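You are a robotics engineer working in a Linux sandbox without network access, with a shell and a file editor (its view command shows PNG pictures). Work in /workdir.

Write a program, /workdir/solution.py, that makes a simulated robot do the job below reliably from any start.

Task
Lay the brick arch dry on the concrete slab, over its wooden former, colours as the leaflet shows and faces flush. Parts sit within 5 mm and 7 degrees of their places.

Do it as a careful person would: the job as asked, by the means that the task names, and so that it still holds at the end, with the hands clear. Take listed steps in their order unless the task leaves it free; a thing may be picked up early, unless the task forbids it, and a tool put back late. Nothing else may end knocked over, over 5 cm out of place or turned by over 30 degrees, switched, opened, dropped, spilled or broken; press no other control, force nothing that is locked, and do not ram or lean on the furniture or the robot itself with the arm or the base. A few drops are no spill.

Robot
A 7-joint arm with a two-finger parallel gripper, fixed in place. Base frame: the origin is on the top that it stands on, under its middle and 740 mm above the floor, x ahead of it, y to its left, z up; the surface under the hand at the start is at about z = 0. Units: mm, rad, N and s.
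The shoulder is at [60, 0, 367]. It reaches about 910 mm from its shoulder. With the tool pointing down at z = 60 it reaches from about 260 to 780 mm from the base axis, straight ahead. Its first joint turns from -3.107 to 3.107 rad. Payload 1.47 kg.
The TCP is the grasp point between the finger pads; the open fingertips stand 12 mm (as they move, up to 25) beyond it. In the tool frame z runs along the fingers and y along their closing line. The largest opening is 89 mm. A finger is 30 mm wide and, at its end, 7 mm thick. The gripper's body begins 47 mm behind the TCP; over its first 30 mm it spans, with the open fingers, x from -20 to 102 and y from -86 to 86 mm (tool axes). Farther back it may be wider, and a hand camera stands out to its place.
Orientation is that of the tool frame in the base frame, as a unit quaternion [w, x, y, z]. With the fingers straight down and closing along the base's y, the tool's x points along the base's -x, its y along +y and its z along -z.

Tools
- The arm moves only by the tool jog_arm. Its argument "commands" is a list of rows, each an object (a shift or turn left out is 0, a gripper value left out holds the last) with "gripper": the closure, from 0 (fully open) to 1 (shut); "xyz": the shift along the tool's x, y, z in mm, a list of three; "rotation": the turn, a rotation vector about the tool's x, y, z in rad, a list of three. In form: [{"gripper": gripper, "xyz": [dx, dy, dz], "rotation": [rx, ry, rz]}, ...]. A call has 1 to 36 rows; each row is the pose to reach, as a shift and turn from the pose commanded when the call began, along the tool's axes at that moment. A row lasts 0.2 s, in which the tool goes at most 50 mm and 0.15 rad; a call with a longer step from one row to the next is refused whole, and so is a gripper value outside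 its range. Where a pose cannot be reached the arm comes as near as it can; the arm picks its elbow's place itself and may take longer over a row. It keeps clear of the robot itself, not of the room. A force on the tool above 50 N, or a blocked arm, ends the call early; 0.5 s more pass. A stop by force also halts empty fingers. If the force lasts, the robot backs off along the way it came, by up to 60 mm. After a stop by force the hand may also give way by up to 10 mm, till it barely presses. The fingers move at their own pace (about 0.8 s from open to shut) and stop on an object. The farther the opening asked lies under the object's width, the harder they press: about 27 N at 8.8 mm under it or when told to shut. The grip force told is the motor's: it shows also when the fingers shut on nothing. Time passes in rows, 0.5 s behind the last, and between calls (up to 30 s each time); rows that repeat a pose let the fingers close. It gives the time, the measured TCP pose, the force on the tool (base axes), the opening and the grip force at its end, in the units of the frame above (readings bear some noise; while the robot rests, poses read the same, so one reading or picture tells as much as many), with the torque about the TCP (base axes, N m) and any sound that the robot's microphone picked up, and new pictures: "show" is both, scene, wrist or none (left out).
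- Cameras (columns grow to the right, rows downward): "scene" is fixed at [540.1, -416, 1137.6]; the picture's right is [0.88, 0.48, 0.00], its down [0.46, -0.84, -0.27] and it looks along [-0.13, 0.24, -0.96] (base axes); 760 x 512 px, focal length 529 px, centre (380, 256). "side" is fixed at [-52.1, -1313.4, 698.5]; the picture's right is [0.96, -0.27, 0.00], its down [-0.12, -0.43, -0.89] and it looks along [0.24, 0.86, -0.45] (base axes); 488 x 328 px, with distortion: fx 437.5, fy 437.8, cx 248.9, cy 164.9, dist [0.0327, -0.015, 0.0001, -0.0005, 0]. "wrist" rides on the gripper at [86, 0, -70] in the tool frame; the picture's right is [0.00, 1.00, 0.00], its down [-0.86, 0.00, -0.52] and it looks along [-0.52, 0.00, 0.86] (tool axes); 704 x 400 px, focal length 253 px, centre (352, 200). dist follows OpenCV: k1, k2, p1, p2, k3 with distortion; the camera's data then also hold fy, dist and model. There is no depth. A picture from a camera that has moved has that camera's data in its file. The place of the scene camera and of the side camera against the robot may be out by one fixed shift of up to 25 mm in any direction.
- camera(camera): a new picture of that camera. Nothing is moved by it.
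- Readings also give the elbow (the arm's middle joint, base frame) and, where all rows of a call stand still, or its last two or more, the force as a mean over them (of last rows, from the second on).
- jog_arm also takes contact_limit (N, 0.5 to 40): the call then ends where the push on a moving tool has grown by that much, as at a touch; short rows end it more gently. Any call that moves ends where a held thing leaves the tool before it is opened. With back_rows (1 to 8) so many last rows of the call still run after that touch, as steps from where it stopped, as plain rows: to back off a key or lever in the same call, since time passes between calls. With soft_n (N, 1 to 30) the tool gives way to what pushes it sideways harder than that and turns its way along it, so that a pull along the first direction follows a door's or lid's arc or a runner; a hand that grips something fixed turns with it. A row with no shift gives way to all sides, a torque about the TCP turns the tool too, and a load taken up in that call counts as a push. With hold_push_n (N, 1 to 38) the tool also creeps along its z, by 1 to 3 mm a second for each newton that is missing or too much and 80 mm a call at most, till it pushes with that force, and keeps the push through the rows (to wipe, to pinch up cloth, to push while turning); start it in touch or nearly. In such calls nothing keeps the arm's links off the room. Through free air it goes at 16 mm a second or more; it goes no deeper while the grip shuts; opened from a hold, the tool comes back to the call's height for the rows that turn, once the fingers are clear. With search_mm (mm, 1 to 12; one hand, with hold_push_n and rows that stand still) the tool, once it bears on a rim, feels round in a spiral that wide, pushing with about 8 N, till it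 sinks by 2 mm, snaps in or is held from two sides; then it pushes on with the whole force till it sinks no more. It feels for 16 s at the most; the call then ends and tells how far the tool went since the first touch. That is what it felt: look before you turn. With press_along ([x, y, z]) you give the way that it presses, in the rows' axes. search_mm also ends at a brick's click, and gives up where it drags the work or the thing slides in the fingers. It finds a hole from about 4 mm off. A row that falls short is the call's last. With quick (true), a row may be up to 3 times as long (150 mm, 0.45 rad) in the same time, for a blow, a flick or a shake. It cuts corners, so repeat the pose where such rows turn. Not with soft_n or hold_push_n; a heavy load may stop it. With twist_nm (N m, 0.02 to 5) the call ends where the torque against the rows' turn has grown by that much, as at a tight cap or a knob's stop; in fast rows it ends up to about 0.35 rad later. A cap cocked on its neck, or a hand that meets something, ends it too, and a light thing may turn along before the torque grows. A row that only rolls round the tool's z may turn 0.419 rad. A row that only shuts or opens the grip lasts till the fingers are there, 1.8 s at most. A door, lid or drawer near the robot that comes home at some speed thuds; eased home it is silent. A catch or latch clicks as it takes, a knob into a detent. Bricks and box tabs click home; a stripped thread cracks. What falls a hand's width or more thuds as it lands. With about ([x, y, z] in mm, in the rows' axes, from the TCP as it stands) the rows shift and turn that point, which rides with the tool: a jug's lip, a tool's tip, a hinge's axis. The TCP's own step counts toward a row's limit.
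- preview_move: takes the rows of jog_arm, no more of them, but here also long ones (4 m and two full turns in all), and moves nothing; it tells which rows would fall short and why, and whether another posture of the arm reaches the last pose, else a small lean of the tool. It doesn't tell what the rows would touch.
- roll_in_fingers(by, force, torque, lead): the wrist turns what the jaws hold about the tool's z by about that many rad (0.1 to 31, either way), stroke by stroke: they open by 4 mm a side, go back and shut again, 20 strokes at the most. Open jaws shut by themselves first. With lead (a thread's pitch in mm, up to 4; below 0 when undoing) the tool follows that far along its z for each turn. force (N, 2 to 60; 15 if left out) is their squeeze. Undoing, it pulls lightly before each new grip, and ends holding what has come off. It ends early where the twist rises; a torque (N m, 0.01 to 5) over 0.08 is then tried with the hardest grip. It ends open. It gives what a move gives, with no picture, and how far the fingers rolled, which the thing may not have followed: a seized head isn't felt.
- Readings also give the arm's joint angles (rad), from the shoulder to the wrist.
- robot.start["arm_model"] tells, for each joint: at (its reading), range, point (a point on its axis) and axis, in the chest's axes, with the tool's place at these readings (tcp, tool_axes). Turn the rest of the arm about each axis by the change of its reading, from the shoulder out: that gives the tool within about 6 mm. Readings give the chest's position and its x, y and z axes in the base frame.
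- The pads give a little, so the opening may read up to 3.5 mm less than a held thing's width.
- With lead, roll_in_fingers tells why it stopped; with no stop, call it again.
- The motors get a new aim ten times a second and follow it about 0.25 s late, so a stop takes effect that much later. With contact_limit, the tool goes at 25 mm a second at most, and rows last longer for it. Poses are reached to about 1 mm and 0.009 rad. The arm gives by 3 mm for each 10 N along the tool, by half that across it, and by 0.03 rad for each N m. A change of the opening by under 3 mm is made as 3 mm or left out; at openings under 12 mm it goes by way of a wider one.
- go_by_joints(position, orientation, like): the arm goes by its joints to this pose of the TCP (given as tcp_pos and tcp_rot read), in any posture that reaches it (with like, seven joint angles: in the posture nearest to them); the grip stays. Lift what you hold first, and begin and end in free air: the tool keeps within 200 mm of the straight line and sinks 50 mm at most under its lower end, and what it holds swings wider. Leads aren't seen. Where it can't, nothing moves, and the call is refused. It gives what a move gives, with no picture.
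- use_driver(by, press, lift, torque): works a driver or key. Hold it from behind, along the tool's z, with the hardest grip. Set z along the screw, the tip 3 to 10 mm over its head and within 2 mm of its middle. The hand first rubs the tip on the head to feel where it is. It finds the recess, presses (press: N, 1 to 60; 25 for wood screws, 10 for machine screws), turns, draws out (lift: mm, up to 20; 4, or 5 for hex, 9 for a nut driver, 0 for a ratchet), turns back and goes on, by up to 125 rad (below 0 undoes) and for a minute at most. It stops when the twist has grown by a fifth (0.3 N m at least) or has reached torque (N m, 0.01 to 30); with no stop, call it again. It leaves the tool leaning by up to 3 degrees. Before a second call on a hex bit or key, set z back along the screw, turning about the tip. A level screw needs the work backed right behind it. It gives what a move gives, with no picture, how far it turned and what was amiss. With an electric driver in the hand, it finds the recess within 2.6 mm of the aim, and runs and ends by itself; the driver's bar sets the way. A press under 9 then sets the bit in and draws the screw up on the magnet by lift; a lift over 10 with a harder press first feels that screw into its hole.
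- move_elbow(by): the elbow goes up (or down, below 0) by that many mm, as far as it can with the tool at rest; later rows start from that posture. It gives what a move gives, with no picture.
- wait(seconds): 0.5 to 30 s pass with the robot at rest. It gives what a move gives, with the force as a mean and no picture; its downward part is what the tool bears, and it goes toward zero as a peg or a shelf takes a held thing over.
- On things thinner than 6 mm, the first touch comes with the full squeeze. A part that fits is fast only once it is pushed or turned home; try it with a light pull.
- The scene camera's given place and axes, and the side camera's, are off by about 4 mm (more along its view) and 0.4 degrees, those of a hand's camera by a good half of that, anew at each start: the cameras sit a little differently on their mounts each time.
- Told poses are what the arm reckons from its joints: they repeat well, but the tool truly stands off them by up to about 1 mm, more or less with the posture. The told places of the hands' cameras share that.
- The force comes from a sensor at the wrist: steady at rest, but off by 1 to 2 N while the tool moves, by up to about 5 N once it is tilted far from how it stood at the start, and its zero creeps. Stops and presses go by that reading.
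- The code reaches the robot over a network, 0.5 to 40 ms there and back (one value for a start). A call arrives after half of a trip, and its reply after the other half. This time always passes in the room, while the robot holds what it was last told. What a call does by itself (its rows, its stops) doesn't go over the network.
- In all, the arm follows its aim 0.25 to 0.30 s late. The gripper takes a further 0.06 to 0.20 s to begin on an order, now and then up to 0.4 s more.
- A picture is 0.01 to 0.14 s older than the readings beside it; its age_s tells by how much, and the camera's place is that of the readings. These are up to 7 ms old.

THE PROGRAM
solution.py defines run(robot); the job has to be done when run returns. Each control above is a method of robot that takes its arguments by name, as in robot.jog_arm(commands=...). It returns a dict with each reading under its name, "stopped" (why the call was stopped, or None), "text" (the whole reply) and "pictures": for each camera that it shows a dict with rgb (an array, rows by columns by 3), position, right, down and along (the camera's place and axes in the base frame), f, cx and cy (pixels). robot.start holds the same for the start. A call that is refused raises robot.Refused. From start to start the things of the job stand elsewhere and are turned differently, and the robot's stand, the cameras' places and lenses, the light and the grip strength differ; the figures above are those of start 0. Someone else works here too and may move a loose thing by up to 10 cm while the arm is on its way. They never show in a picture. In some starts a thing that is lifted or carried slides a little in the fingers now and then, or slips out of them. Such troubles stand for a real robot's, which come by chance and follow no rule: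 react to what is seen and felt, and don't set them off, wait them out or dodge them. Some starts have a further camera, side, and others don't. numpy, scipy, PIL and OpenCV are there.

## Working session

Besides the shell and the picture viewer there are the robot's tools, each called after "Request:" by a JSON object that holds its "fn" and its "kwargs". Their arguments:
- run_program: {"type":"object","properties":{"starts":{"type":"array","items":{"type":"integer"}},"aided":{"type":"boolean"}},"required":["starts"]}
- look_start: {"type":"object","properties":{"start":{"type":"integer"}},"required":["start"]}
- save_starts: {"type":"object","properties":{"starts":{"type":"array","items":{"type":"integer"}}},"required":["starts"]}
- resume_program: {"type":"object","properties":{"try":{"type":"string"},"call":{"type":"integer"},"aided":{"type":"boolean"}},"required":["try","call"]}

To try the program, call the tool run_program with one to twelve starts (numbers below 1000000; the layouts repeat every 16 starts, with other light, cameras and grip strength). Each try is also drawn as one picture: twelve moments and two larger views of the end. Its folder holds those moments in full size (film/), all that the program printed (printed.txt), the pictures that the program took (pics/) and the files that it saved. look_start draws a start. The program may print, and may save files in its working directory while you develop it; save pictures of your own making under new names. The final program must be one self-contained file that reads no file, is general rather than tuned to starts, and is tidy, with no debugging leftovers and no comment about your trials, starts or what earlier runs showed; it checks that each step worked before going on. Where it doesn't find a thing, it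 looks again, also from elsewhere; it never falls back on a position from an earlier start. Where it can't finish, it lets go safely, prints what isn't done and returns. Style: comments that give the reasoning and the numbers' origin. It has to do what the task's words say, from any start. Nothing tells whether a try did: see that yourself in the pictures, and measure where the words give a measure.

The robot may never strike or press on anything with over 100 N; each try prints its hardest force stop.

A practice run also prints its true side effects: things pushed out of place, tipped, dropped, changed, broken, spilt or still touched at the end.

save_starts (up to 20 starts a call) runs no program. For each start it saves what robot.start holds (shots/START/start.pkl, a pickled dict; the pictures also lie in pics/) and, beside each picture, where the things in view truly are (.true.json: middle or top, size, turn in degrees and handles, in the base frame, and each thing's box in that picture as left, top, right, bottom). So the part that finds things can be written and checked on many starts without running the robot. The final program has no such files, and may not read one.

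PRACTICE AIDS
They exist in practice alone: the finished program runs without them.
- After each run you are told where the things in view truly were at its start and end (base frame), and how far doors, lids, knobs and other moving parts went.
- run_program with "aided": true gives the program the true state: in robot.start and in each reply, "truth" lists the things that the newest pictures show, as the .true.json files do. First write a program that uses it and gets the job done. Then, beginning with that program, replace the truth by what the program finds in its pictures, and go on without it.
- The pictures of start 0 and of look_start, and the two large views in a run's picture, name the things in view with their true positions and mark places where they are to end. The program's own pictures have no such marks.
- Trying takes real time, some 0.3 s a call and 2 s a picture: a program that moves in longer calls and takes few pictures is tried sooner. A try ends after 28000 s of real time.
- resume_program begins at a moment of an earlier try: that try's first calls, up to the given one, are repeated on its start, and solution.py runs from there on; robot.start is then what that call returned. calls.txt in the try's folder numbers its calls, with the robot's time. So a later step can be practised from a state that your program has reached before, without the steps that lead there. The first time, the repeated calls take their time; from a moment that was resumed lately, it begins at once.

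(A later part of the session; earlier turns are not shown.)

```bash
cd /workdir && ls -la . src dev && cat src/p0_head.py src/p1_arm.py
```

```text
.:
total 56
drwxr-xr-x  9 agent agent  4096 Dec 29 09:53 .
drwxr-xr-x 22 root  root   4096 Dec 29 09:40 ..
drwxr-xr-x  2 agent agent  4096 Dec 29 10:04 dev
drwxr-xr-x  2 agent agent  4096 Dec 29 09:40 pics
drwxr-xr-x  8 agent agent  4096 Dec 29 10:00 runs
drwxr-xr-x 30 agent agent  4096 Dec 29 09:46 shots
-rw-r--r--  1 agent agent 12009 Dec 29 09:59 solution.py
drwxr-xr-x  2 agent agent  4096 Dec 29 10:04 src
drwxr-xr-x  3 agent agent  4096 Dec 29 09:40 start0
-rw-r--r--  1 agent agent   252 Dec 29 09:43 truth.py
drwxr-xr-x  2 agent agent  4096 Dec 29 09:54 v

dev:
total 60
drwxr-xr-x 2 agent agent 4096 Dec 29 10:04 .
drwxr-xr-x 9 agent agent 4096 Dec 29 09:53 ..
-rw-r--r-- 1 agent agent 2743 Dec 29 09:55 col.py
-rw-r--r-- 1 agent agent 1837 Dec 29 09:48 kin0.py
-rw-r--r-- 1 agent agent 1315 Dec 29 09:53 m1.py
-rw-r--r-- 1 agent agent 1602 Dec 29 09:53 m2.py
-rw-r--r-- 1 agent agent 1861 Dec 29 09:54 m3.py
-rw-r--r-- 1 agent agent 5015 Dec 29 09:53 meas.py
-rw-r--r-- 1 agent agent  610 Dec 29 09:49 mont.py
-rw-r--r-- 1 agent agent 8302 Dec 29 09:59 t.py
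-rw-r--r-- 1 agent agent 2622 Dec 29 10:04 vt.py
-rw-r--r-- 1 agent agent  408 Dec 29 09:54 x.npy

src:
total 48
drwxr-xr-x 2 agent agent  4096 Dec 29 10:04 .
drwxr-xr-x 9 agent agent  4096 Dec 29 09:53 ..
-rw-r--r-- 1 agent agent  3834 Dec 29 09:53 p0_head.py
-rw-r--r-- 1 agent agent  3863 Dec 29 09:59 p1_arm.py
-rw-r--r-- 1 agent agent  7072 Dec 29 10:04 p2_parts.py
-rw-r--r-- 1 agent agent 18822 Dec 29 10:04 p3_vision.py
-rw-r--r-- 1 agent agent  3686 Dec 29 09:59 p4_motion.py
"""Lay a dry brick arch on the slab, over its wooden former.

Units are mm, rad and N. A pose is a 4 x 4 matrix, in the base frame unless said otherwise.
"""
import itertools

import cv2
import numpy as np
from scipy.spatial import ConvexHull
from scipy.spatial.transform import Rotation

DEG = np.pi / 180
X, Y, Z = np.eye(3)


# ---------------------------------------------------------------------------------------------
# Poses and solids
# ---------------------------------------------------------------------------------------------

def pose(position=(0, 0, 0), turn=(0, 0, 0)):
    """The pose with this origin and this rotation vector."""
    T = np.eye(4)
    T[:3, :3] = cv2.Rodrigues(np.array(turn, float))[0]
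    T[:3, 3] = position
    return T


def frame(origin, x, y, z):
    T = np.eye(4)
    T[:3] = np.column_stack([x, y, z, origin])
    return T


def inverse(T):
    return frame(-T[:3, 3] @ T[:3, :3], *T[:3, :3])


def place(T, points):
    return np.asarray(points, float) @ T[:3, :3].T + T[:3, 3]


def shifted(T, shift):
    """T moved along the base's axes."""
    return pose(shift) @ T


def turn_of(T):
    return Rotation.from_matrix(T[:3, :3]).as_rotvec()


def apart(A, B):
    """Distance and angle between two poses."""
    cosine = (np.sum(A[:3, :3] * B[:3, :3]) - 1) / 2
    return np.linalg.norm(A[:3, 3] - B[:3, 3]), np.arccos(np.clip(cosine, -1, 1))


def unit(v):
    return v / (np.linalg.norm(v, axis=-1, keepdims=True) + 1e-12)


class Prism:
    """A convex outline in x and z, drawn out along y from y0 to y1."""

    def __init__(self, outline, y0, y1):
        outline = np.array(outline, float)
        self.outline = outline = outline[ConvexHull(outline).vertices]
        n = len(outline)
        self.corners = np.array([(x, y, z) for y in (y0, y1) for x, z in outline])
        step = unit(np.roll(outline, -1, 0) - outline)
        self.normals = np.vstack([np.c_[step[:, 1], np.zeros(n), -step[:, 0]], -Y, Y])
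        self.offsets = (self.corners @ self.normals.T).max(0)
        # Each edge: its two corners, then its two faces.
        self.edges = np.array([edge for i in range(n) for edge in (
            (i, (i + 1) % n, i, n), (n + (i + 1) % n, n + i, i, n + 1),
            (n + i, i, i, (i - 1) % n))])
        self.middle = self.corners.mean(0)
        self.radius = np.linalg.norm(self.corners - self.middle, axis=1).max()

    def distance(self, points):
        """Distance from the nearest face's plane: below 0 inside, never above the true one."""
        return (points @ self.normals.T - self.offsets).max(-1)

    def hides(self, eye, points, grow):
        """Which points lie behind this solid, grown by so many mm, as seen from the eye."""
        room = self.offsets + grow - self.normals @ eye
        rate = (points - eye) @ self.normals.T
        at = room / np.where(abs(rate) < 1e-9, 1e-9, rate)
        enter = np.where(rate < -1e-9, at, 0).max(1)
        leave = np.where(rate >= -1e-9, at, 1).min(1)
        return np.maximum(enter, 0) < np.minimum(leave, 1)

    def skin(self, spacing):
        """Points on all faces, edges and corners."""
        def line(a, b):
            return np.linspace(a, b, int(np.ceil(np.linalg.norm(b - a) / spacing)) + 1)
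        y0, y1 = self.corners[[0, -1], 1]
        rim = np.vstack([line(a, b)[:-1]
                         for a, b in zip(self.outline, np.roll(self.outline, -1, 0))])
        grid = np.array(list(itertools.product(*map(line, rim.min(0), rim.max(0)))))
        grid = grid[(grid @ self.normals[:-2, ::2].T - self.offsets[:-2]).max(1) < -1]
        return np.array([(x, y, z) for y in line(y0, y1) for x, z in rim]
                        + [(x, y, z) for y in (y0, y1) for x, z in grid])


def box(x0, x1, y0, y1, z0, z1):
    return Prism([(x0, z0), (x1, z0), (x1, z1), (x0, z1)], y0, y1)


# ---------------------------------------------------------------------------------------------
# The arm and the hand
# ---------------------------------------------------------------------------------------------

# The links follow from robot.start["arm_model"] with all joints turned back to zero.
SHOULDER = np.array([60.0, 0.0, 367.0])
UPPER_ARM = np.array([52.5, 0.0, 293.0])
FOREARM = np.array([-77.5, 0.0, 342.5])
WRIST_OFFSET, WRIST_TO_TCP = 76.0, 246.8
# Well inside the told ranges; joint 4 also keeps the arm from being quite stretched.
JOINT_LOW = np.array([-2.9, -1.9, -2.9, 0.7, -1.7, -1.5, -2.85])
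JOINT_HIGH = np.array([2.9, 1.9, 2.9, 3.08, 1.7, 2.9, 2.85])
# The wrist camera's told place and axes in the tool frame.
MOUNT = frame([85.7, 0.0, -70.4], Y, [-0.8558, 0, -0.5173], [-0.5173, 0, 0.8558])
FULL_OPENING = 88.9


def links(q):
    """The tool's pose, and the places of the elbow and the wrist, at these joint angles."""
    T = pose(SHOULDER, Z * q[0]) @ pose(turn=Y * q[1]) @ pose(turn=Z * q[2])
    elbow = T @ pose(UPPER_ARM, Y * q[3])
    wrist = elbow @ pose(FOREARM, Z * q[4]) @ pose(turn=Y * q[5])
    tool = wrist @ pose([-WRIST_OFFSET, 0, WRIST_TO_TCP], Z * (q[6] + np.pi))
    return tool, elbow[:3, 3], wrist[:3, 3]


def joints_for(tool):
    """The most natural joint angles for a tool pose; None if there are none.

    Each angle of joint 7 fixes the wrist's place and joint 6's axis. The forearm stands square
    to that axis and at a known angle to the line from the shoulder, which leaves two postures.
    Of all these, the one with the elbow most upright and the forearm least twisted is taken.
    """
    x, y, z = tool[:3, :3].T
    upper, fore = np.linalg.norm(UPPER_ARM), np.linalg.norm(FOREARM)
    upper_lean, fore_lean = (np.arctan2(v[0], v[2]) for v in (UPPER_ARM, FOREARM))
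    q7 = np.tile(np.linspace(JOINT_LOW[6], JOINT_HIGH[6], 240), 2)
    c, s = np.cos(q7)[:, None], np.sin(q7)[:, None]
    back, axis6 = s * y - c * x, -s * x - c * y
    wrist = tool[:3, 3] - WRIST_TO_TCP * z + WRIST_OFFSET * back - SHOULDER
    span, line = np.linalg.norm(wrist, axis=1), unit(wrist)
    with np.errstate(invalid="ignore"):
        bend = np.arccos((span ** 2 - upper ** 2 - fore ** 2) / (2 * upper * fore))
        off_line = np.arctan2(upper * np.sin(bend), fore + upper * np.cos(bend)) - fore_lean
        a, b = line @ z, -(line * back).sum(1)
        q6 = (np.arctan2(b, a)
              + np.repeat([1, -1], len(q7) // 2) * np.arccos(np.cos(off_line) / np.hypot(a, b)))
    q6 = (q6 + np.pi) % (2 * np.pi) - np.pi
    q4 = bend + upper_lean - fore_lean
    axis5 = np.cos(q6)[:, None] * z - np.sin(q6)[:, None] * back
    axis4 = unit(np.cross(line, axis5))
    axis3 = np.cos(q4)[:, None] * axis5 - np.sin(q4)[:, None] * np.cross(axis4, axis5)

    def angle(start, end, about):
        return np.arctan2((np.cross(start, end) * about).sum(1), (start * end).sum(1))

    axis2 = unit(np.cross(Z, axis3))
    axis2 *= np.sign((axis2 * axis4).sum(1))[:, None]
    q = np.c_[angle(Y, axis2, Z), angle(Z, axis3, axis2), angle(axis2, axis4, axis3), q4,
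              angle(axis4, axis6, axis5), q6, q7]
    swivel = angle(unit(np.cross(Z, line)), axis4, line)
    fits = ((q >= JOINT_LOW) & (q <= JOINT_HIGH)).all(1) & (abs(swivel) < 0.7)
    if not fits.any():
        return None
    return q[fits][(swivel ** 2 + 0.2 * q[:, 4] ** 2)[fits].argmin()]


def hand_down(position, heading, lean=0.0):
    """Fingers down, the camera's side toward heading, the tips swung that way by lean."""
    return pose(position, Z * heading) @ pose(turn=X * np.pi) @ pose(turn=Y * lean)


def aimed_at(point, distance, heading, lean):
    """The tool pose from which the wrist camera looks at the point."""
    tool = hand_down([0, 0, 0], heading, lean)
    return shifted(tool, point - place(tool @ MOUNT, Z * distance))
```

```bash
cd /workdir && cat src/p2_parts.py src/p4_motion.py
```

```text
# ---------------------------------------------------------------------------------------------
# The parts and the arch
# ---------------------------------------------------------------------------------------------

TABLE, GREY, BEIGE, RED, UNSEEN = range(5)
COLOUR_NAMES = {GREY: "grey", BEIGE: "beige", RED: "red"}


class Kind:
    """A shape, with the ways it may rest and the half turns that leave it the same.

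    The solids are what pictures are matched with; bulk only hides things and is in the way.
    """

    def __init__(self, name, solids, downs=(), half_turns=(Z,), bulk=(), lines=(), centre=None):
        self.name, self.solids, self.lines = name, solids, lines
        self.body = [*solids, *bulk]
        self.corners = np.vstack([s.corners for s in solids])
        self.centre = solids[0].middle if centre is None else np.array(centre, float)
        self.radius = np.linalg.norm(self.corners - self.centre, axis=1).max()
        self.symmetries = [np.eye(4)] + [pose(turn=axis * np.pi) for axis in half_turns]
        self.stances = [self.resting_on(unit(np.array(down, float))) for down in downs]

    def resting_on(self, down):
        """The pose with that direction downward, on z = 0, with the centre over the origin."""
        axis = np.cross(down, -Z)
        T = pose(turn=(unit(axis) if axis.any() else Y) * np.arccos(-down[2]))
        return shifted(T, -np.r_[place(T, self.centre)[:2], place(T, self.corners)[:, 2].min()])


class Thing:
    def __init__(self, kind, colour, T):
        self.kind, self.colour, self.T = kind, colour, T

    def __str__(self):
        return self.kind.name if self.kind is FORMER else (
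            f"{COLOUR_NAMES[self.colour]} {self.kind.name}")

    @property
    def centre(self):
        return place(self.T, self.kind.centre)

    def at(self, T):
        return Thing(self.kind, self.colour, T)

    def distance(self, points):
        local = place(inverse(self.T), points)
        return np.min([s.distance(local) for s in self.kind.body], 0)

    def hides(self, eye, points, grow):
        back = inverse(self.T)
        eye, points = place(back, eye), place(back, points)
        return np.any([s.hides(eye, points, grow) for s in self.kind.body], 0)

    def error_to(self, goal):
        """How far it is off the goal, in mm and rad, whichever way round it lies."""
        turn = min(apart(self.T @ S, goal)[1] for S in self.kind.symmetries)
        return np.linalg.norm(self.centre - place(goal, self.kind.centre)), turn


# Sizes of the kit, measured in pictures. Nine wedges of 20 degrees make a half ring, 85 mm in
# radius to their inner faces, on two piers of three straight bricks.
HALF_WEDGE = 10 * DEG
INNER_RADIUS, WEDGE_LENGTH, KEY_LENGTH, COURSE, DEPTH = 85.0, 66.0, 84.0, 30.0, 50.0
SPRINGING = 3 * COURSE
PIER_MIDDLE = 120.3
SLAB_THICKNESS = 20.0


def wedge_kind(name, length):
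    """A wedge: z runs from its narrow end to its wide one, y through the arch."""
    narrow, wide = np.tan(HALF_WEDGE) * (INNER_RADIUS + np.array([0, length])) - 0.1
    outline = [(side * x, z * length / 2) for side in (1, -1) for x, z in ((narrow, -1), (wide, 1))]
    flank = (np.cos(HALF_WEDGE), 0, -np.sin(HALF_WEDGE))
    return Kind(name, [Prism(outline, -DEPTH / 2, DEPTH / 2)], downs=[-Z, flank, Z, Y],
                centre=(0, 0, length / 6 * (wide - narrow) / (wide + narrow)))


def former_kind():
    """A half disc of nine facets on two legs; the origin is between the feet."""
    angles = 2 * HALF_WEDGE * np.arange(10)
    disc = Prism(np.c_[86.0 * np.cos(angles), SPRINGING + 86.0 * np.sin(angles)], -22, 22)
    legs = [box(x - 15, x + 15, -22, 22, 0, SPRINGING) for x in (-54, 54)]
    # Standing; on a face; on a flank; fallen on something, with its crown or its feet raised.
    fallen = [(0, np.sin(a * DEG), -np.cos(a * DEG)) for a in (58, 73, 106)]
    return Kind("wooden former", [disc, *legs], downs=[-Z, Y, (1, 0, -0.1), *fallen],
                centre=(0, 0, 103))


def slab_kind():
    """The origin is the middle of the top, on which a line is drawn round each pier's place."""
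    lines = []
    for side in (1, -1):
        c = [(side * (PIER_MIDDLE + x), y, 0) for x, y in
             ((-34.6, -25.5), (34.6, -25.5), (34.6, 25.5), (-34.6, 25.5))]
        lines += zip(c, c[1:] + c[:1])
    sockets = [box(x - 20, x + 20, -27, 27, 0, 17) for x in (-54, 54)]
    lugs = box(-204, 204, -13, 13, -SLAB_THICKNESS, -11)
    return Kind("slab", [box(-180, 180, -60, 60, -SLAB_THICKNESS, 0)], downs=[-Z],
                bulk=[*sockets, lugs], lines=np.array(lines))


def leaflet_kind():
    """A board of 420 by 300 mm that leans back by 30 degrees, toward +x, on a ribbed foot."""
    board = Prism([(0, 5.6), (152.7, 263.8), (155.3, 262.3), (2.6, 4.1)], -210, 210)
    foot = Prism([(0, 0), (150, 255), (195, 0)], -210, 210)
    kind = Kind("leaflet", [board], half_turns=(), bulk=[foot], centre=(30, 0, 50))
    kind.stances = [pose([-30, 0, 0])]
    return kind


STRAIGHT = Kind("straight brick", [box(-34, 34, -DEPTH / 2, DEPTH / 2, -COURSE / 2, COURSE / 2)],
                downs=[-Z, Y, X], half_turns=(X, Y, Z))
WEDGE = wedge_kind("wedge brick", WEDGE_LENGTH)
KEYSTONE = wedge_kind("keystone", KEY_LENGTH)
FORMER, SLAB, LEAFLET = former_kind(), slab_kind(), leaflet_kind()
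SORTS = {GREY: [KEYSTONE], BEIGE: [STRAIGHT, WEDGE], RED: [STRAIGHT, WEDGE]}

# The robot's own plate, its turntable, the arm's column and the camera mast.
STAND = Thing(Kind("stand", [box(-138, 138, -131, 216, 66, 101)], bulk=[
    box(-125, 125, -52, 52, 0, 66), box(-52, 52, -125, 125, 0, 66), box(-90, 90, -90, 90, 0, 66),
    box(-5, 125, -65, 65, 101, 112), box(8, 112, -52, 52, 112, 430),
    box(-130, -66, 128, 192, 101, 1200)]), GREY, np.eye(4))

# The leaflet's steps 3 to 9, two bricks each, from the slab upward.
COURSE_COLOURS = [RED, BEIGE, RED, BEIGE, RED, BEIGE, RED]


def hand_at(tool, opening):
    """The gripper and its camera as a thing, from the told measures and the fingers' linkage.

    The fingers ride on links 55 mm long, so that their tips advance as they close.
    """
    half = opening / 2
    out = fingertip(opening) - 12
    blade = [(half, 12 + out), (half + 7, 12 + out), (half + 15, out - 24), (half, out - 27)]
    link = [(half + 3, out - 28), (half + 15, out - 20), (half + 41, out - 42),
            (half + 41, out - 60), (48, -100), (14, -100), (14, -74)]
    solids = [Prism(np.array(outline) * [side, 1], -width, width)
              for outline, width in ((blade, 15), (link, 19)) for side in (1, -1)]
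    solids += [box(-32, 32, -20, 20, -80, -47), box(-38, 38, -38, 38, -150, -80),
               box(-24, 24, -104, -66, -80, -54), box(-24, 24, -118, -38, -120, -80)]
    # Prisms are drawn out along y, so this frame's x is the closing line.
    return Thing(Kind("hand", solids), GREY, tool @ pose(turn=Z * np.pi / 2))


def fingertip(opening):
    """How far the fingertips stand beyond the TCP: 12 mm when open, 25 mm at most."""
    return np.sqrt(55.0 ** 2 - (35.5 - (FULL_OPENING - opening) / 2) ** 2) - 30.0


# ---------------------------------------------------------------------------------------------
# Moving
# ---------------------------------------------------------------------------------------------

def wrap(angle):
    return (angle + np.pi) % (2 * np.pi) - np.pi


def to_polar(tool):
    """Bearing, radius and height about the shoulder, and the hand's lean and roll against them."""
    x, y, height = tool[:3, 3] - SHOULDER * [1, 1, 0]
    bearing = np.arctan2(y, x)
    local = pose(turn=-Z * bearing) @ tool
    axis = np.cross(-Z, local[:3, 2])
    lean = unit(axis) * np.arctan2(np.linalg.norm(axis), -local[2, 2])
    side = (pose(turn=-lean) @ local)[:3, 0]
    return np.array([bearing, np.hypot(x, y), height, *lean[:2], np.arctan2(side[1], side[0])])


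def from_polar(values):
    bearing, radius, height, lean_x, lean_y, roll = values
    return (pose(SHOULDER * [1, 1, 0], Z * bearing) @ pose([radius, 0, height], [lean_x, lean_y, 0])
            @ hand_down([0, 0, 0], roll))


def eased(distance, angle, step):
    """Shares of a move for each row, starting and ending slowly.

    A cosine's fastest part is pi / 2 times its mean. It stays below step mm and 0.14 rad a row,
    inside the 50 mm and 0.15 rad that jog_arm allows.
    """
    rows = int(np.ceil(np.pi / 2 * max(distance / step, angle / 0.135, 0.5)))
    return (1 - np.cos(np.pi * np.arange(1, rows + 1) / rows)) / 2


def straight(A, B, step=30.0):
    """Rows from A to B along a straight line."""
    turn, shift = turn_of(inverse(A) @ B), B[:3, 3] - A[:3, 3]
    return [shifted(A @ pose(turn=turn * s), shift * s) for s in eased(*apart(A, B), step)]


def swing(a, b, step=44.0):
    """Rows round the shoulder between two polar poses; the roll never crosses joint 7's gap."""
    rough = [from_polar(v) for v in np.linspace(a, b, 9)]
    fastest = 8 * np.max([apart(A, B) for A, B in zip(rough, rough[1:])], 0)
    return [from_polar(a + (b - a) * s) for s in eased(*fastest, step)]


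class Arm:
    """The robot's controls, in poses of the base frame."""

    def __init__(self, robot):
        self.robot = robot
        self.closure = 0.0
        self.read(robot.start)

    def read(self, reply):
        w, x, y, z = reply["tcp_rot"]
        self.tool = pose(reply["tcp_pos"], Rotation.from_quat([x, y, z, w]).as_rotvec())
        self.force = np.array(reply["force"], float)
        self.opening = reply["grip_width"]
        self.joints = np.array(reply["joint angles"], float)
        self.reply = reply
        return not reply["stopped"]

    def polar(self):
        """The tool's polar pose, its roll on the side of the gap that the joints are on."""
        values = to_polar(self.tool)
        by_joints = -self.joints[6] - self.joints[4] * np.cos(self.joints[5])
        values[5] = by_joints + wrap(values[5] - by_joints)
        return values

    def rows(self, poses, start):
        steps = [inverse(start) @ T for T in poses]
        return [{"gripper": self.closure, "xyz": T[:3, 3].tolist(), "rotation": turn_of(T).tolist()}
                for T in steps]

    def follow(self, poses, **options):
        """Run through the poses; False if a call was stopped."""
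        for first in range(0, len(poses), 36):
            commands = self.rows(poses[first:first + 36], self.tool)
            if not self.read(self.robot.jog_arm(commands=commands, **options)):
                return False
        return True

    def by_joints(self, tool):
        x, y, z, w = Rotation.from_matrix(tool[:3, :3]).as_quat().tolist()
        return self.read(self.robot.go_by_joints(
            position=tool[:3, 3].tolist(), orientation=[w, x, y, z], like=joints_for(tool).tolist()))
```

```bash
cd /workdir && cat src/p3_vision.py
```

```text
# ---------------------------------------------------------------------------------------------
# Seeing
# ---------------------------------------------------------------------------------------------

def hues(rgb):
    """Log ratios red / green and green / blue, which shade hardly changes, and the green."""
    smooth = cv2.GaussianBlur(rgb.astype(np.float32), (0, 0), 0.8)
    red, green, blue = np.moveaxis(np.log(smooth + 6), 2, 0)
    return red - green, green - blue, smooth[..., 1]


def table_hue(rgb):
    """The hues of the blue-green table, which serve as a white balance; None if little shows."""
    warm, yellow, green = hues(rgb)
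    table = (warm < -0.08) & (yellow < 0.3) & (green > 30)
    return (np.median(warm[table]), np.median(yellow[table])) if table.mean() > 0.08 else None


class View:
    """One picture, with each pixel sorted by its colour."""

    def __init__(self, picture, balance, correction=np.eye(4), opening=None):
        self.rgb = picture["rgb"].astype(np.float32)
        self.told = frame(picture["position"], picture["right"], picture["down"], picture["along"])
        self.camera = self.told @ correction
        self.tool = self.told @ inverse(MOUNT)
        self.focal, self.middle = picture["f"], np.array([picture["cx"], picture["cy"]]) - 0.5
        self.size = np.array(self.rgb.shape[1::-1])
        # Against the table, red lies at (0.95, 0.25), beige and wood at (0.53, 0.28), and stone,
        # concrete and metal at (0.45, 0). The borders are drawn about halfway between.
        warm, yellow, _ = hues(picture["rgb"])
        warm, yellow = warm - balance[0], yellow - balance[1]
        self.colours = np.select([(warm < 0.23) & (yellow < 0.2), warm > 0.74, yellow > 0.125],
                                 [TABLE, RED, BEIGE], GREY).astype(np.uint8)
        self.hand = []
        if opening is not None:
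            self.size[1] -= 22      # the gripper's body may show along the lower edge
            self.colours[self.size[1]:] = UNSEEN
            self.hand = [Thing(Kind("fingers", hand_at(self.tool, opening).kind.solids[:4]), GREY,
                               hand_at(self.tool, opening).T)]

    @property
    def eye(self):
        return self.camera[:3, 3]

    def project(self, points):
        """Pixel positions and depths."""
        local = (points - self.eye) @ self.camera[:3, :3]
        depth = local[..., 2]
        return local[..., :2] * (self.focal / np.maximum(depth, 5))[..., None] + self.middle, depth

    def shows(self, points, margin=0):
        pixels, depth = self.project(points)
        return ((pixels >= margin) & (pixels <= self.size - 1 - margin)).all(-1) & (depth > 25)

    def sample(self, image, points):
        """The image's values where the points appear; 0 outside the picture."""
        u, v = np.clip(np.rint(self.project(points)[0]), 0, self.size - 1).astype(int).T
        return image[v, u] * self.shows(points)

    def cover(self, corners, mask=None):
        """Add the patch that a convex set of corners covers to a mask."""
        mask = np.zeros(self.colours.shape, np.uint8) if mask is None else mask
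        depth = self.project(corners)[1] - 15
        if (depth < 0).any() and (depth > 0).any():     # cut off what lies behind the lens
            a, b = corners[depth > 0, None], corners[depth < 0]
            share = depth[depth > 0, None] / (depth[depth > 0, None] - depth[depth < 0])
            corners = np.vstack([a[:, 0], (a + (b - a) * share[..., None]).reshape(-1, 3)])
        if (depth > 0).any():
            hull = cv2.convexHull(np.rint(self.project(corners)[0] * 8).astype(np.int32))
            cv2.fillConvexPoly(mask, hull, 1, shift=3)
        return mask

    def outline(self, things, grow=0):
        """The pixels that these things cover, grown by so many pixels."""
        mask = np.zeros(self.colours.shape, np.uint8)
        for thing in things:
            for solid in thing.kind.body:
                self.cover(place(thing.T, solid.corners), mask)
        return cv2.dilate(mask, np.ones((2 * grow + 1,) * 2, np.uint8)) > 0

    def evidence(self, colours, known, table=None):
        """+1 for pixels of these colours, -1 for others, 0 for those that tell nothing."""
        weight = np.where(np.isin(self.colours, colours), 1.0, -1.0).astype(np.float32)
        weight[(self.colours == UNSEEN) | self.outline(self.hand, 7)] = 0
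        weight[self.outline([t for t in known if t.kind is not SLAB], 3)] = 0
        if GREY in colours:
            weight[self.outline([t for t in known if t.kind is SLAB], 4)] = 0
        if table is not None:       # the ground beyond the table has the bricks' colours
            weight[self.cover(table) == 0] = 0
        return weight

    def edges(self, thing, others, reach):
        """Look for a thing's visible edges within about reach pixels of where they should be.

        For points along them: the point, the pixels it moves across the edge for each mm,
        the pixels by which the edge was found off, and the contrast there.
        """
        eye = place(inverse(thing.T), self.eye)
        ends = [*thing.kind.lines]
        for solid in thing.kind.solids:
            a, b, f, g = solid.edges.T
            sight = unit(eye - (solid.corners[a] + solid.corners[b]) / 2)
            facing = np.sort([(sight * solid.normals[k]).sum(1) for k in (f, g)], 0)
            # An edge beside a face seen nearly edge-on could be mistaken for its neighbour.
            plain = (facing[0] > 0.12) | ((facing[0] <= 0) & (facing[1] > 0))
            ends += zip(solid.corners[a[plain]], solid.corners[b[plain]])
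        points, tangents, drawn = [], [], []
        for k, (a, b) in enumerate(place(thing.T, ends)):
            length = np.linalg.norm(np.subtract(*self.project(np.array([a, b]))[0]))
            shares = np.linspace(0, 1, int(min(length, 900) / 3) + 1)[1:-1, None]
            points.append(a + (b - a) * shares)
            tangents += [unit(b - a)] * len(shares)
            drawn += [k < len(thing.kind.lines)] * len(shares)
        points = np.vstack(points)
        seen = self.shows(points, 5) & ~thing.hides(self.eye, points, -0.2)
        local = place(inverse(thing.T), points)
        seen &= sum(solid.distance(local) < 0.1 for solid in thing.kind.body) < 2
        for other in [*self.hand, *others]:
            if seen.any() and other.T is not thing.T:
                seen[seen] = ~other.hides(self.eye, points[seen], 2 if other in self.hand else -1)
        if not seen.any():
            return np.zeros((0, 3)), np.zeros((0, 3)), np.zeros(0), np.zeros(0)
        points, tangents, drawn = points[seen], np.array(tangents)[seen], np.array(drawn)[seen]

        pixels, depth = self.project(points)
        along = unit(self.project(points + tangents)[0] - pixels)
        across = along[:, ::-1] * [1, -1]
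        steps = np.arange(-np.ceil(3 * reach) - 2, np.ceil(3 * reach) + 2.1, 0.5)
        profile = 0
        for aside in (-1.2, 0, 1.2):
            at = ((pixels + aside * along)[:, None] + across[:, None] * steps[:, None])
            profile += cv2.remap(self.rgb, at.astype(np.float32), None, cv2.INTER_CUBIC,
                                 borderMode=cv2.BORDER_REPLICATE) / 3
        before, here, after, steps = profile[:, :-4], profile[:, 2:-2], profile[:, 4:], steps[2:-2]
        contrast = np.where(drawn[:, None], (before + after - 2 * here).sum(2).clip(0),
                            np.linalg.norm(after - before, axis=2))
        left, mid, right = contrast[:, :-2], contrast[:, 1:-1], contrast[:, 2:]
        peaks = np.sqrt(mid) * ((mid > left) & (mid >= right))
        best = (peaks * np.exp(-0.5 * (steps[1:-1] / reach) ** 2)).argmax(1)
        left, mid, right = (c[np.arange(len(best)), best] for c in (left, mid, right))
        vertex = 0.5 * (left - right) / np.minimum(left + right - 2 * mid, -1e-6)
        offset = steps[1:-1][best] + 0.5 * np.clip(vertex, -1, 1)
        slope = np.c_[self.focal * across, -((pixels - self.middle) * across).sum(1)]
        return points, slope / depth[:, None] @ self.camera[:3, :3].T, offset, mid


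def motion_rows(points, slope, axes):
    """How the edge points move across their edges with a shift and turn in the frame axes."""
    lever = np.cross(points - axes[:3, 3], slope)
    return np.c_[slope @ axes[:3, :3], lever @ axes[:3, :3]]


def solve(rows, offsets, contrast, reach, spread, so_far):
    """Least squares for a step, with stray and faint edges weighed down.

    spread is how far each unknown may be expected to go in all, so_far how far it has gone.
    """
    step = np.zeros(len(spread))
    trust = np.clip((contrast - 5) / 25, 0, 1)
    for width in (reach, reach / 2, reach / 3, reach / 3):
        weight = trust / (1 + ((offsets - rows @ step) / max(width, 0.4)) ** 2)
        step = np.linalg.solve((rows.T * weight) @ rows + np.diag(spread ** -2.0),
                               (rows.T * weight) @ offsets - so_far * spread ** -2.0)
    return step


# How far a pose may be off (mm along, then rad about three axes): flat on the table, or anyhow.
ON_TABLE = np.array([20, 20, 0.2, 0.001, 0.001, 0.5])
ANYHOW = np.array([20, 20, 20, 0.3, 0.3, 0.3])


def fit_edges(thing, views, others, spread, axes=None, reaches=(3, 2, 1.5, 1, 1)):
    """The thing, moved till its edges lie on those in the pictures."""
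    axes = pose(thing.centre) if axes is None else axes
    start, so_far = inverse(axes) @ thing.T, np.zeros(6)
    for reach in reaches:
        points, slope, offsets, contrast = map(
            np.concatenate, zip(*(view.edges(thing, others, reach) for view in views)))
        rows = motion_rows(points, slope, shifted(axes, axes[:3, :3] @ so_far[:3]))
        so_far = so_far + solve(rows, offsets, contrast, reach, spread, so_far)
        thing = thing.at(axes @ pose(so_far[:3], so_far[3:]) @ start)
    return thing


def edge_match(thing, views, others):
    """The share of a thing's visible edges that the pictures show within 1.2 pixels."""
    _, _, offsets, contrast = map(np.concatenate, zip(*(v.edges(thing, others, 2) for v in views)))
    return ((abs(offsets) < 1.2) & (contrast > 9)).sum() / (len(offsets) + 5)


class Evidence:
    """How much of the right colour, less how much of a wrong one, a pose's outline holds.

    Sums along the picture's rows turn the sum over an outline into one along its rim.
    """

    def __init__(self, views, colours, known, table=None):
        self.views = views
        self.weights = [view.evidence(colours, known, table) for view in views]
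        self.sums = [np.pad(np.cumsum(w, 1), ((1, 1), (1, 0))) for w in self.weights]

    def votes(self, points):
        return sum(view.sample(w, points) for view, w in zip(self.views, self.weights))

    def score(self, kind, poses, samples=4):
        """In square mm, summed over the views, for each of many poses."""
        turns, origins = poses[:, :3, :3], poses[:, :3, 3]
        centres = turns @ kind.centre + origins
        shares = ((np.arange(samples) + 0.5) / samples)[:, None]
        total = np.zeros(len(poses))
        for view, sums in zip(self.views, self.sums):
            inside = np.flatnonzero(view.shows(centres, -1.2 * kind.radius))
            R, t = turns[inside], origins[inside, None]
            scale = (view.project(centres[inside])[1] / view.focal) ** 2
            for solid in kind.solids:
                a, b, f, g = solid.edges.T
                pixels = view.project(solid.corners @ R.transpose(0, 2, 1) + t)[0]
                front = (((view.eye - t) @ R)[:, 0] @ solid.normals.T > solid.offsets).astype(int)
                which, edge = np.nonzero(front[:, f] - front[:, g])
                start, end = pixels[which, a[edge]], pixels[which, b[edge]]
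                at = np.rint(start[:, None] + (end - start)[:, None] * shares + [0.5, 1])
                u, v = np.clip(at, 0, np.array(sums.shape[::-1]) - 1).astype(int).T
                rim = (sums[v, u].mean(0) * (end - start)[:, 1]
                       * (front[which, g[edge]] - front[which, f[edge]]))
                total[inside] += np.bincount(which, rim, len(inside)) * scale
        return total

    def climb(self, thing, steps, axes=None, rounds=7):
        """The pose nearby with the best score; steps are the first strides for six freedoms."""
        axes = pose(thing.centre) if axes is None else axes
        moves = np.array(list(itertools.product(*[(0, -s, s) if s else (0,) for s in steps])))
        samples = int(thing.kind.radius / 12) + 5
        for _ in range(rounds):
            nudges = np.tile(np.eye(4), (len(moves), 1, 1))
            nudges[:, :3, :3] = Rotation.from_rotvec(moves[:, 3:]).as_matrix()
            nudges[:, :3, 3] = moves[:, :3]
            poses = axes @ nudges @ inverse(axes) @ thing.T
            best = self.score(thing.kind, poses, samples).argmax()
            thing, axes = thing.at(poses[best]), axes @ nudges[best]
            moves = moves * (0.5 if best == 0 else 0.85)
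        return thing

    def agreement(self, thing):
        """The share of telling pixels in its outline that have its colour, and their share."""
        bare = Thing(Kind("", thing.kind.solids), thing.colour, thing.T)
        inside = np.concatenate([w[view.outline([bare])] for view, w in zip(self.views, self.weights)])
        telling = np.count_nonzero(inside)
        return (inside > 0).sum() / max(telling, 1), telling / max(len(inside), 1), telling


def search(views, known, table, kinds, colour, floor, colours=None, most=12):
    """Find things of these kinds and this colour that are not among the known ones.

    Every stance is tried at every heading wherever the pictures have the colour to spare. At
    the best place each stance is fitted by its edges, and the best match is taken if it is good.
    floor(points) gives the height of what a thing would rest on.
    """
    colours = colours or [colour]
    evidence = Evidence(views, colours, known, table)
    size = kinds[0].radius
    pitch = 8 if size < 80 else 15
    low, high = table.min(0), table.max(0)
    grid = np.array(list(itertools.product(*(np.arange(low[k], high[k], pitch) for k in (0, 1)), [0])))
    grid = grid[inside_table(table, grid) > 5]
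    grid[:, 2] = floor(grid)
    headings = np.array([pose(turn=Z * a * DEG) for a in range(0, 360, 15 if size < 80 else 10)])
    trials = []
    for kind in kinds:
        for stance in kind.stances:
            spots = grid
            for aside in (0 * X, 9 * X, -9 * X, 9 * Y, -9 * Y):
                spots = spots[evidence.votes(spots + place(stance, kind.centre) + aside) > 0]
            if len(spots):
                poses = np.tile(headings @ stance, (len(spots), 1, 1))
                poses[:, :3, 3] += np.repeat(spots, len(headings), 0)
                centres = np.repeat(spots[:, :2], len(headings), 0)
                trials.append((kind, poses, centres, evidence.score(kind, poses, int(size / 25) + 2)))

    found = []
    for _ in range(2 * most + 4):
        tops = [scores.max() for *_, scores in trials]
        if len(found) == most or max(tops, default=0) < 0.4 * size ** 2:
            break
        _, _, centres, scores = trials[np.argmax(tops)]
        spot = centres[scores.argmax()]
        guesses = []
        for kind, poses, centres, scores in trials:
            near = (np.linalg.norm(centres - spot, axis=1) < 0.7 * size) & (scores > 0.6 * max(tops))
            for _ in range(2):      # the best heading, and the best one that is not the same
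                if near.any():
                    best = poses[np.flatnonzero(near)[scores[near].argmax()]]
                    guesses.append(Thing(kind, colour, best))
                    for S in kind.symmetries:
                        near &= (poses[:, :3, :3] * (best @ S)[:3, :3]).sum((1, 2)) < 2.4
        thing = best_guess(guesses, evidence, known + found)
        if thing is not None:
            found.append(thing)
            evidence = Evidence(views, colours, known + found, table)
        for kind, poses, centres, scores in trials:
            gap = np.linalg.norm(centres - (spot if thing is None else thing.centre[:2]), axis=1)
            scores[gap < 0.8 * size] = 0
            again = (gap < 3 * size) & (scores > 0)
            if thing is not None and again.any():
                scores[again] = evidence.score(kind, poses[again])
    return found


def best_guess(guesses, evidence, known):
    """Fit each guess, resting flat at first and then, if none will do, lying anyhow."""
    size = guesses[0].kind.radius
    views = [v for v in evidence.views if v.shows(guesses[0].centre, -size / 2)]
    if not views:
        return None
    best = (0, 0, None)
    for spread, steps in ((ON_TABLE, [4, 4, 0, 0, 0, 4 / size]), (ANYHOW, [4] * 3 + [5 / size] * 3)):
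        guesses = [evidence.climb(guess, steps) for guess in guesses]
        scores = np.array([evidence.score(g.kind, g.T[None], 12)[0] for g in guesses])
        guesses = [guesses[k] for k in np.argsort(-scores)[:5] if scores[k] > 0.8 * scores.max()]
        for guess in guesses:
            fitted = fit_edges(guess, views, known, spread)
            match = edge_match(fitted, views, known)
            merit = match * evidence.score(fitted.kind, fitted.T[None], 12)[0]
            if merit > 1.1 * best[0] or (merit > best[0] and spread is ON_TABLE):
                best = (merit, match, fitted)
        if best[1] > 0.7 or len(views) < 2 or not guesses:
            break
    _, match, thing = best
    if DEBUG: print('guess',thing and (thing.kind.name,thing.colour,thing.centre.round(),thing.T[2,:3].round(2)),round(match,2),thing and np.round(evidence.agreement(thing),2),spread is ANYHOW)
    return thing if match > 0.55 and evidence.agreement(thing)[0] > 0.8 else None


def table_outline(views):
    """The corners of the rectangle round all that the pictures show of the table's top."""
    axis = np.arange(-1200, 1200, 6.0)
    grid = np.array(np.meshgrid(axis, axis, [0.0])).reshape(3, -1).T
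    seen = sum(view.sample((view.colours == TABLE) & ~view.outline(view.hand, 7), grid)
               for view in views).reshape(len(axis), -1) > 0
    solid = cv2.morphologyEx(seen.astype(np.uint8), cv2.MORPH_OPEN, np.ones((7, 7), np.uint8))
    _, labels, stats, _ = cv2.connectedComponentsWithStats(solid)
    areas = np.r_[0, stats[1:, cv2.CC_STAT_AREA]]
    top = grid[(areas > 0.15 * areas.max())[labels].ravel()]
    return np.c_[cv2.boxPoints(cv2.minAreaRect(top[:, :2].astype(np.float32))), np.zeros(4)]


def inside_table(table, points):
    """How far the points lie within the table's edges."""
    sides = unit(np.roll(table, -1, 0) - table)
    reach = (np.asarray(points) - table.mean(0)) @ sides.T
    return (((table - table.mean(0)) @ sides.T).max(0) - reach).min(-1)
```

```bash
cd /workdir && cat dev/vt.py && cat truth.py && tail -60 solution.py && ls tries* 2>/dev/null | head -30
```

```text
import sys,glob,json,pickle,time
for f in ('p0_head','p1_arm','p2_parts','p3_vision'): exec(open(f'/workdir/src/{f}.py').read())
sys.path.insert(0,'/workdir'); from truth import truth
np.set_printoptions(precision=2,suppress=True,linewidth=150)
DEBUG=False
def load(f):
    p=json.load(open(f[:-4]+'.json')); p['rgb']=cv2.imread(f)[...,::-1].copy(); return p
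def draw(view,things,scale=2):
    im=cv2.resize(view.rgb[...,::-1].astype(np.uint8),None,fx=scale,fy=scale,interpolation=cv2.INTER_CUBIC)
    for t in things:
        P=view.edges(t,things,1)[0]
        for u in view.project(P)[0]: cv2.circle(im,tuple(int(round(v)) for v in (u+.5)*scale-.5),1 if scale>1 else 0,(0,255,255),-1)
    for c in cv2.findContours(view.outline(view.hand).astype(np.uint8),cv2.RETR_LIST,cv2.CHAIN_APPROX_SIMPLE)[0]: cv2.polylines(im,[c*scale],True,(255,0,255))
    return im
def compare(things,start):
    used=set();out=[]
    for t in truth(start%16):
        c=np.array(t['centre'])
        mid=lambda th: place(th.T,(th.kind.corners.max(0)+th.kind.corners.min(0))/2)
        th=min(things,key=lambda th:np.linalg.norm(mid(th)-c)); d=np.linalg.norm(mid(th)-c)
        tilt=np.degrees(np.arccos(np.clip(th.T[2,2],-1,1))); tilt=min(tilt,180-tilt) if th.kind is STRAIGHT else tilt
        yaw=np.degrees(np.arctan2(th.T[1,1],th.T[0,1]))-90 if t['tilt']!=70 else np.degrees(np.arctan2(th.T[1,0],th.T[0,0]))
        dy=(yaw-t['yaw']+90)%180-90
        if d<25: used.add(id(th))
        if d>5 or str(th)!=t['name'] or abs(tilt-t['tilt'])>4 or abs(dy)>4: out.append((t['name'],t['centre'],str(th),round(d,1),round(tilt),round(dy)))
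    out+=[('extra',str(th),th.centre.round()) for th in things if id(th) not in used and th.kind in(STRAIGHT,WEDGE,KEYSTONE,FORMER)]
    return out
if __name__=='__main__':
  DEBUG=len(sys.argv)>2
  for run in sorted(glob.glob('/workdir/runs/'+sys.argv[1])):
    t0=time.time()
    pics=[load(f) for f in sorted(glob.glob(run+'/pics/*wrist.png'))[:11]]
    bal=np.median([h for h in (table_hue(p['rgb']) for p in pics) if h],0)
    views=[View(p,bal,opening=88.9) for p in pics]
    table=table_outline(views); known=[STAND]; fl=lambda p:0*p[:,0]
    known+=search(views,known,table,[LEAFLET],GREY,fl,[GREY,BEIGE,RED],1)
    known+=search(views,known,table,[SLAB],GREY,fl,None,1)
    known+=search(views,known,table,[FORMER],BEIGE,fl,None,1)
    for c in (RED,BEIGE,GREY): known+=search(views,known,table,SORTS[c],c,fl)
    print(run,len(known),round(time.time()-t0,1),compare(known,int(run.split('start')[1])))
    from mont import mont
    mont([draw(v,known,1) for v in views[2:8]],'/workdir/v/a.png',2)
import json,glob
def truth(i):
    seen={}
    for f in glob.glob(f'/workdir/shots/{i}/pics/*.true.json'):
        for t in json.load(open(f))['things']:
            seen[(t['name'],tuple(t['centre']))]=t
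    return [t for k,t in sorted(seen.items())]
    """Rows round the shoulder between two polar poses; the roll never crosses joint 7's gap."""
    rough = [from_polar(v) for v in np.linspace(a, b, 9)]
    fastest = 8 * np.max([apart(A, B) for A, B in zip(rough, rough[1:])], 0)
    return [from_polar(a + (b - a) * s) for s in eased(*fastest, step)]


class Arm:
    """The robot's controls, in poses of the base frame."""

    def __init__(self, robot):
        self.robot = robot
        self.closure = 0.0
        self.read(robot.start)

    def read(self, reply):
        w, x, y, z = reply["tcp_rot"]
        self.tool = pose(reply["tcp_pos"], Rotation.from_quat([x, y, z, w]).as_rotvec())
        self.force = np.array(reply["force"], float)
        self.opening = reply["grip_width"]
        self.joints = np.array(reply["joint angles"], float)
        self.reply = reply
        return not reply["stopped"]

    def polar(self):
        """The tool's polar pose, its roll on the side of the gap that the joints are on."""
        values = to_polar(self.tool)
        by_joints = -self.joints[6] - self.joints[4] * np.cos(self.joints[5])
        values[5] = by_joints + wrap(values[5] - by_joints)
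        return values

    def rows(self, poses, start):
        steps = [inverse(start) @ T for T in poses]
        return [{"gripper": self.closure, "xyz": T[:3, 3].tolist(), "rotation": turn_of(T).tolist()}
                for T in steps]

    def follow(self, poses, **options):
        """Run through the poses; False if a call was stopped."""
        for first in range(0, len(poses), 36):
            commands = self.rows(poses[first:first + 36], self.tool)
            if not self.read(self.robot.jog_arm(commands=commands, **options)):
                return False
        return True

    def by_joints(self, tool):
        x, y, z, w = Rotation.from_matrix(tool[:3, :3]).as_quat().tolist()
        return self.read(self.robot.go_by_joints(
            position=tool[:3, 3].tolist(), orientation=[w, x, y, z], like=joints_for(tool).tolist()))
def run(robot):
    np.set_printoptions(precision=2,suppress=True,linewidth=150)
    arm=Arm(robot)
    def show(T):
        e=inverse(T)@arm.tool
        print(arm.reply['t'],arm.reply['stopped'],e[:3,3],turn_of(e)*1000,arm.joints,joints_for(T),arm.force)
    T=shifted(arm.tool,Z*(400-arm.tool[2,3])); arm.follow(straight(arm.tool,T)); show(T)
    bs=np.radians([85,55,25,-5,-35,-65,-95])
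    for i,b in enumerate(bs):
        T=aimed_at(np.array([60+500*np.cos(b),500*np.sin(b),0]),480,b,.48)
        arm.follow(swing(arm.polar(),to_polar(T))); show(T)
        robot.camera(camera='wrist')
    robot.camera(camera='scene')
```

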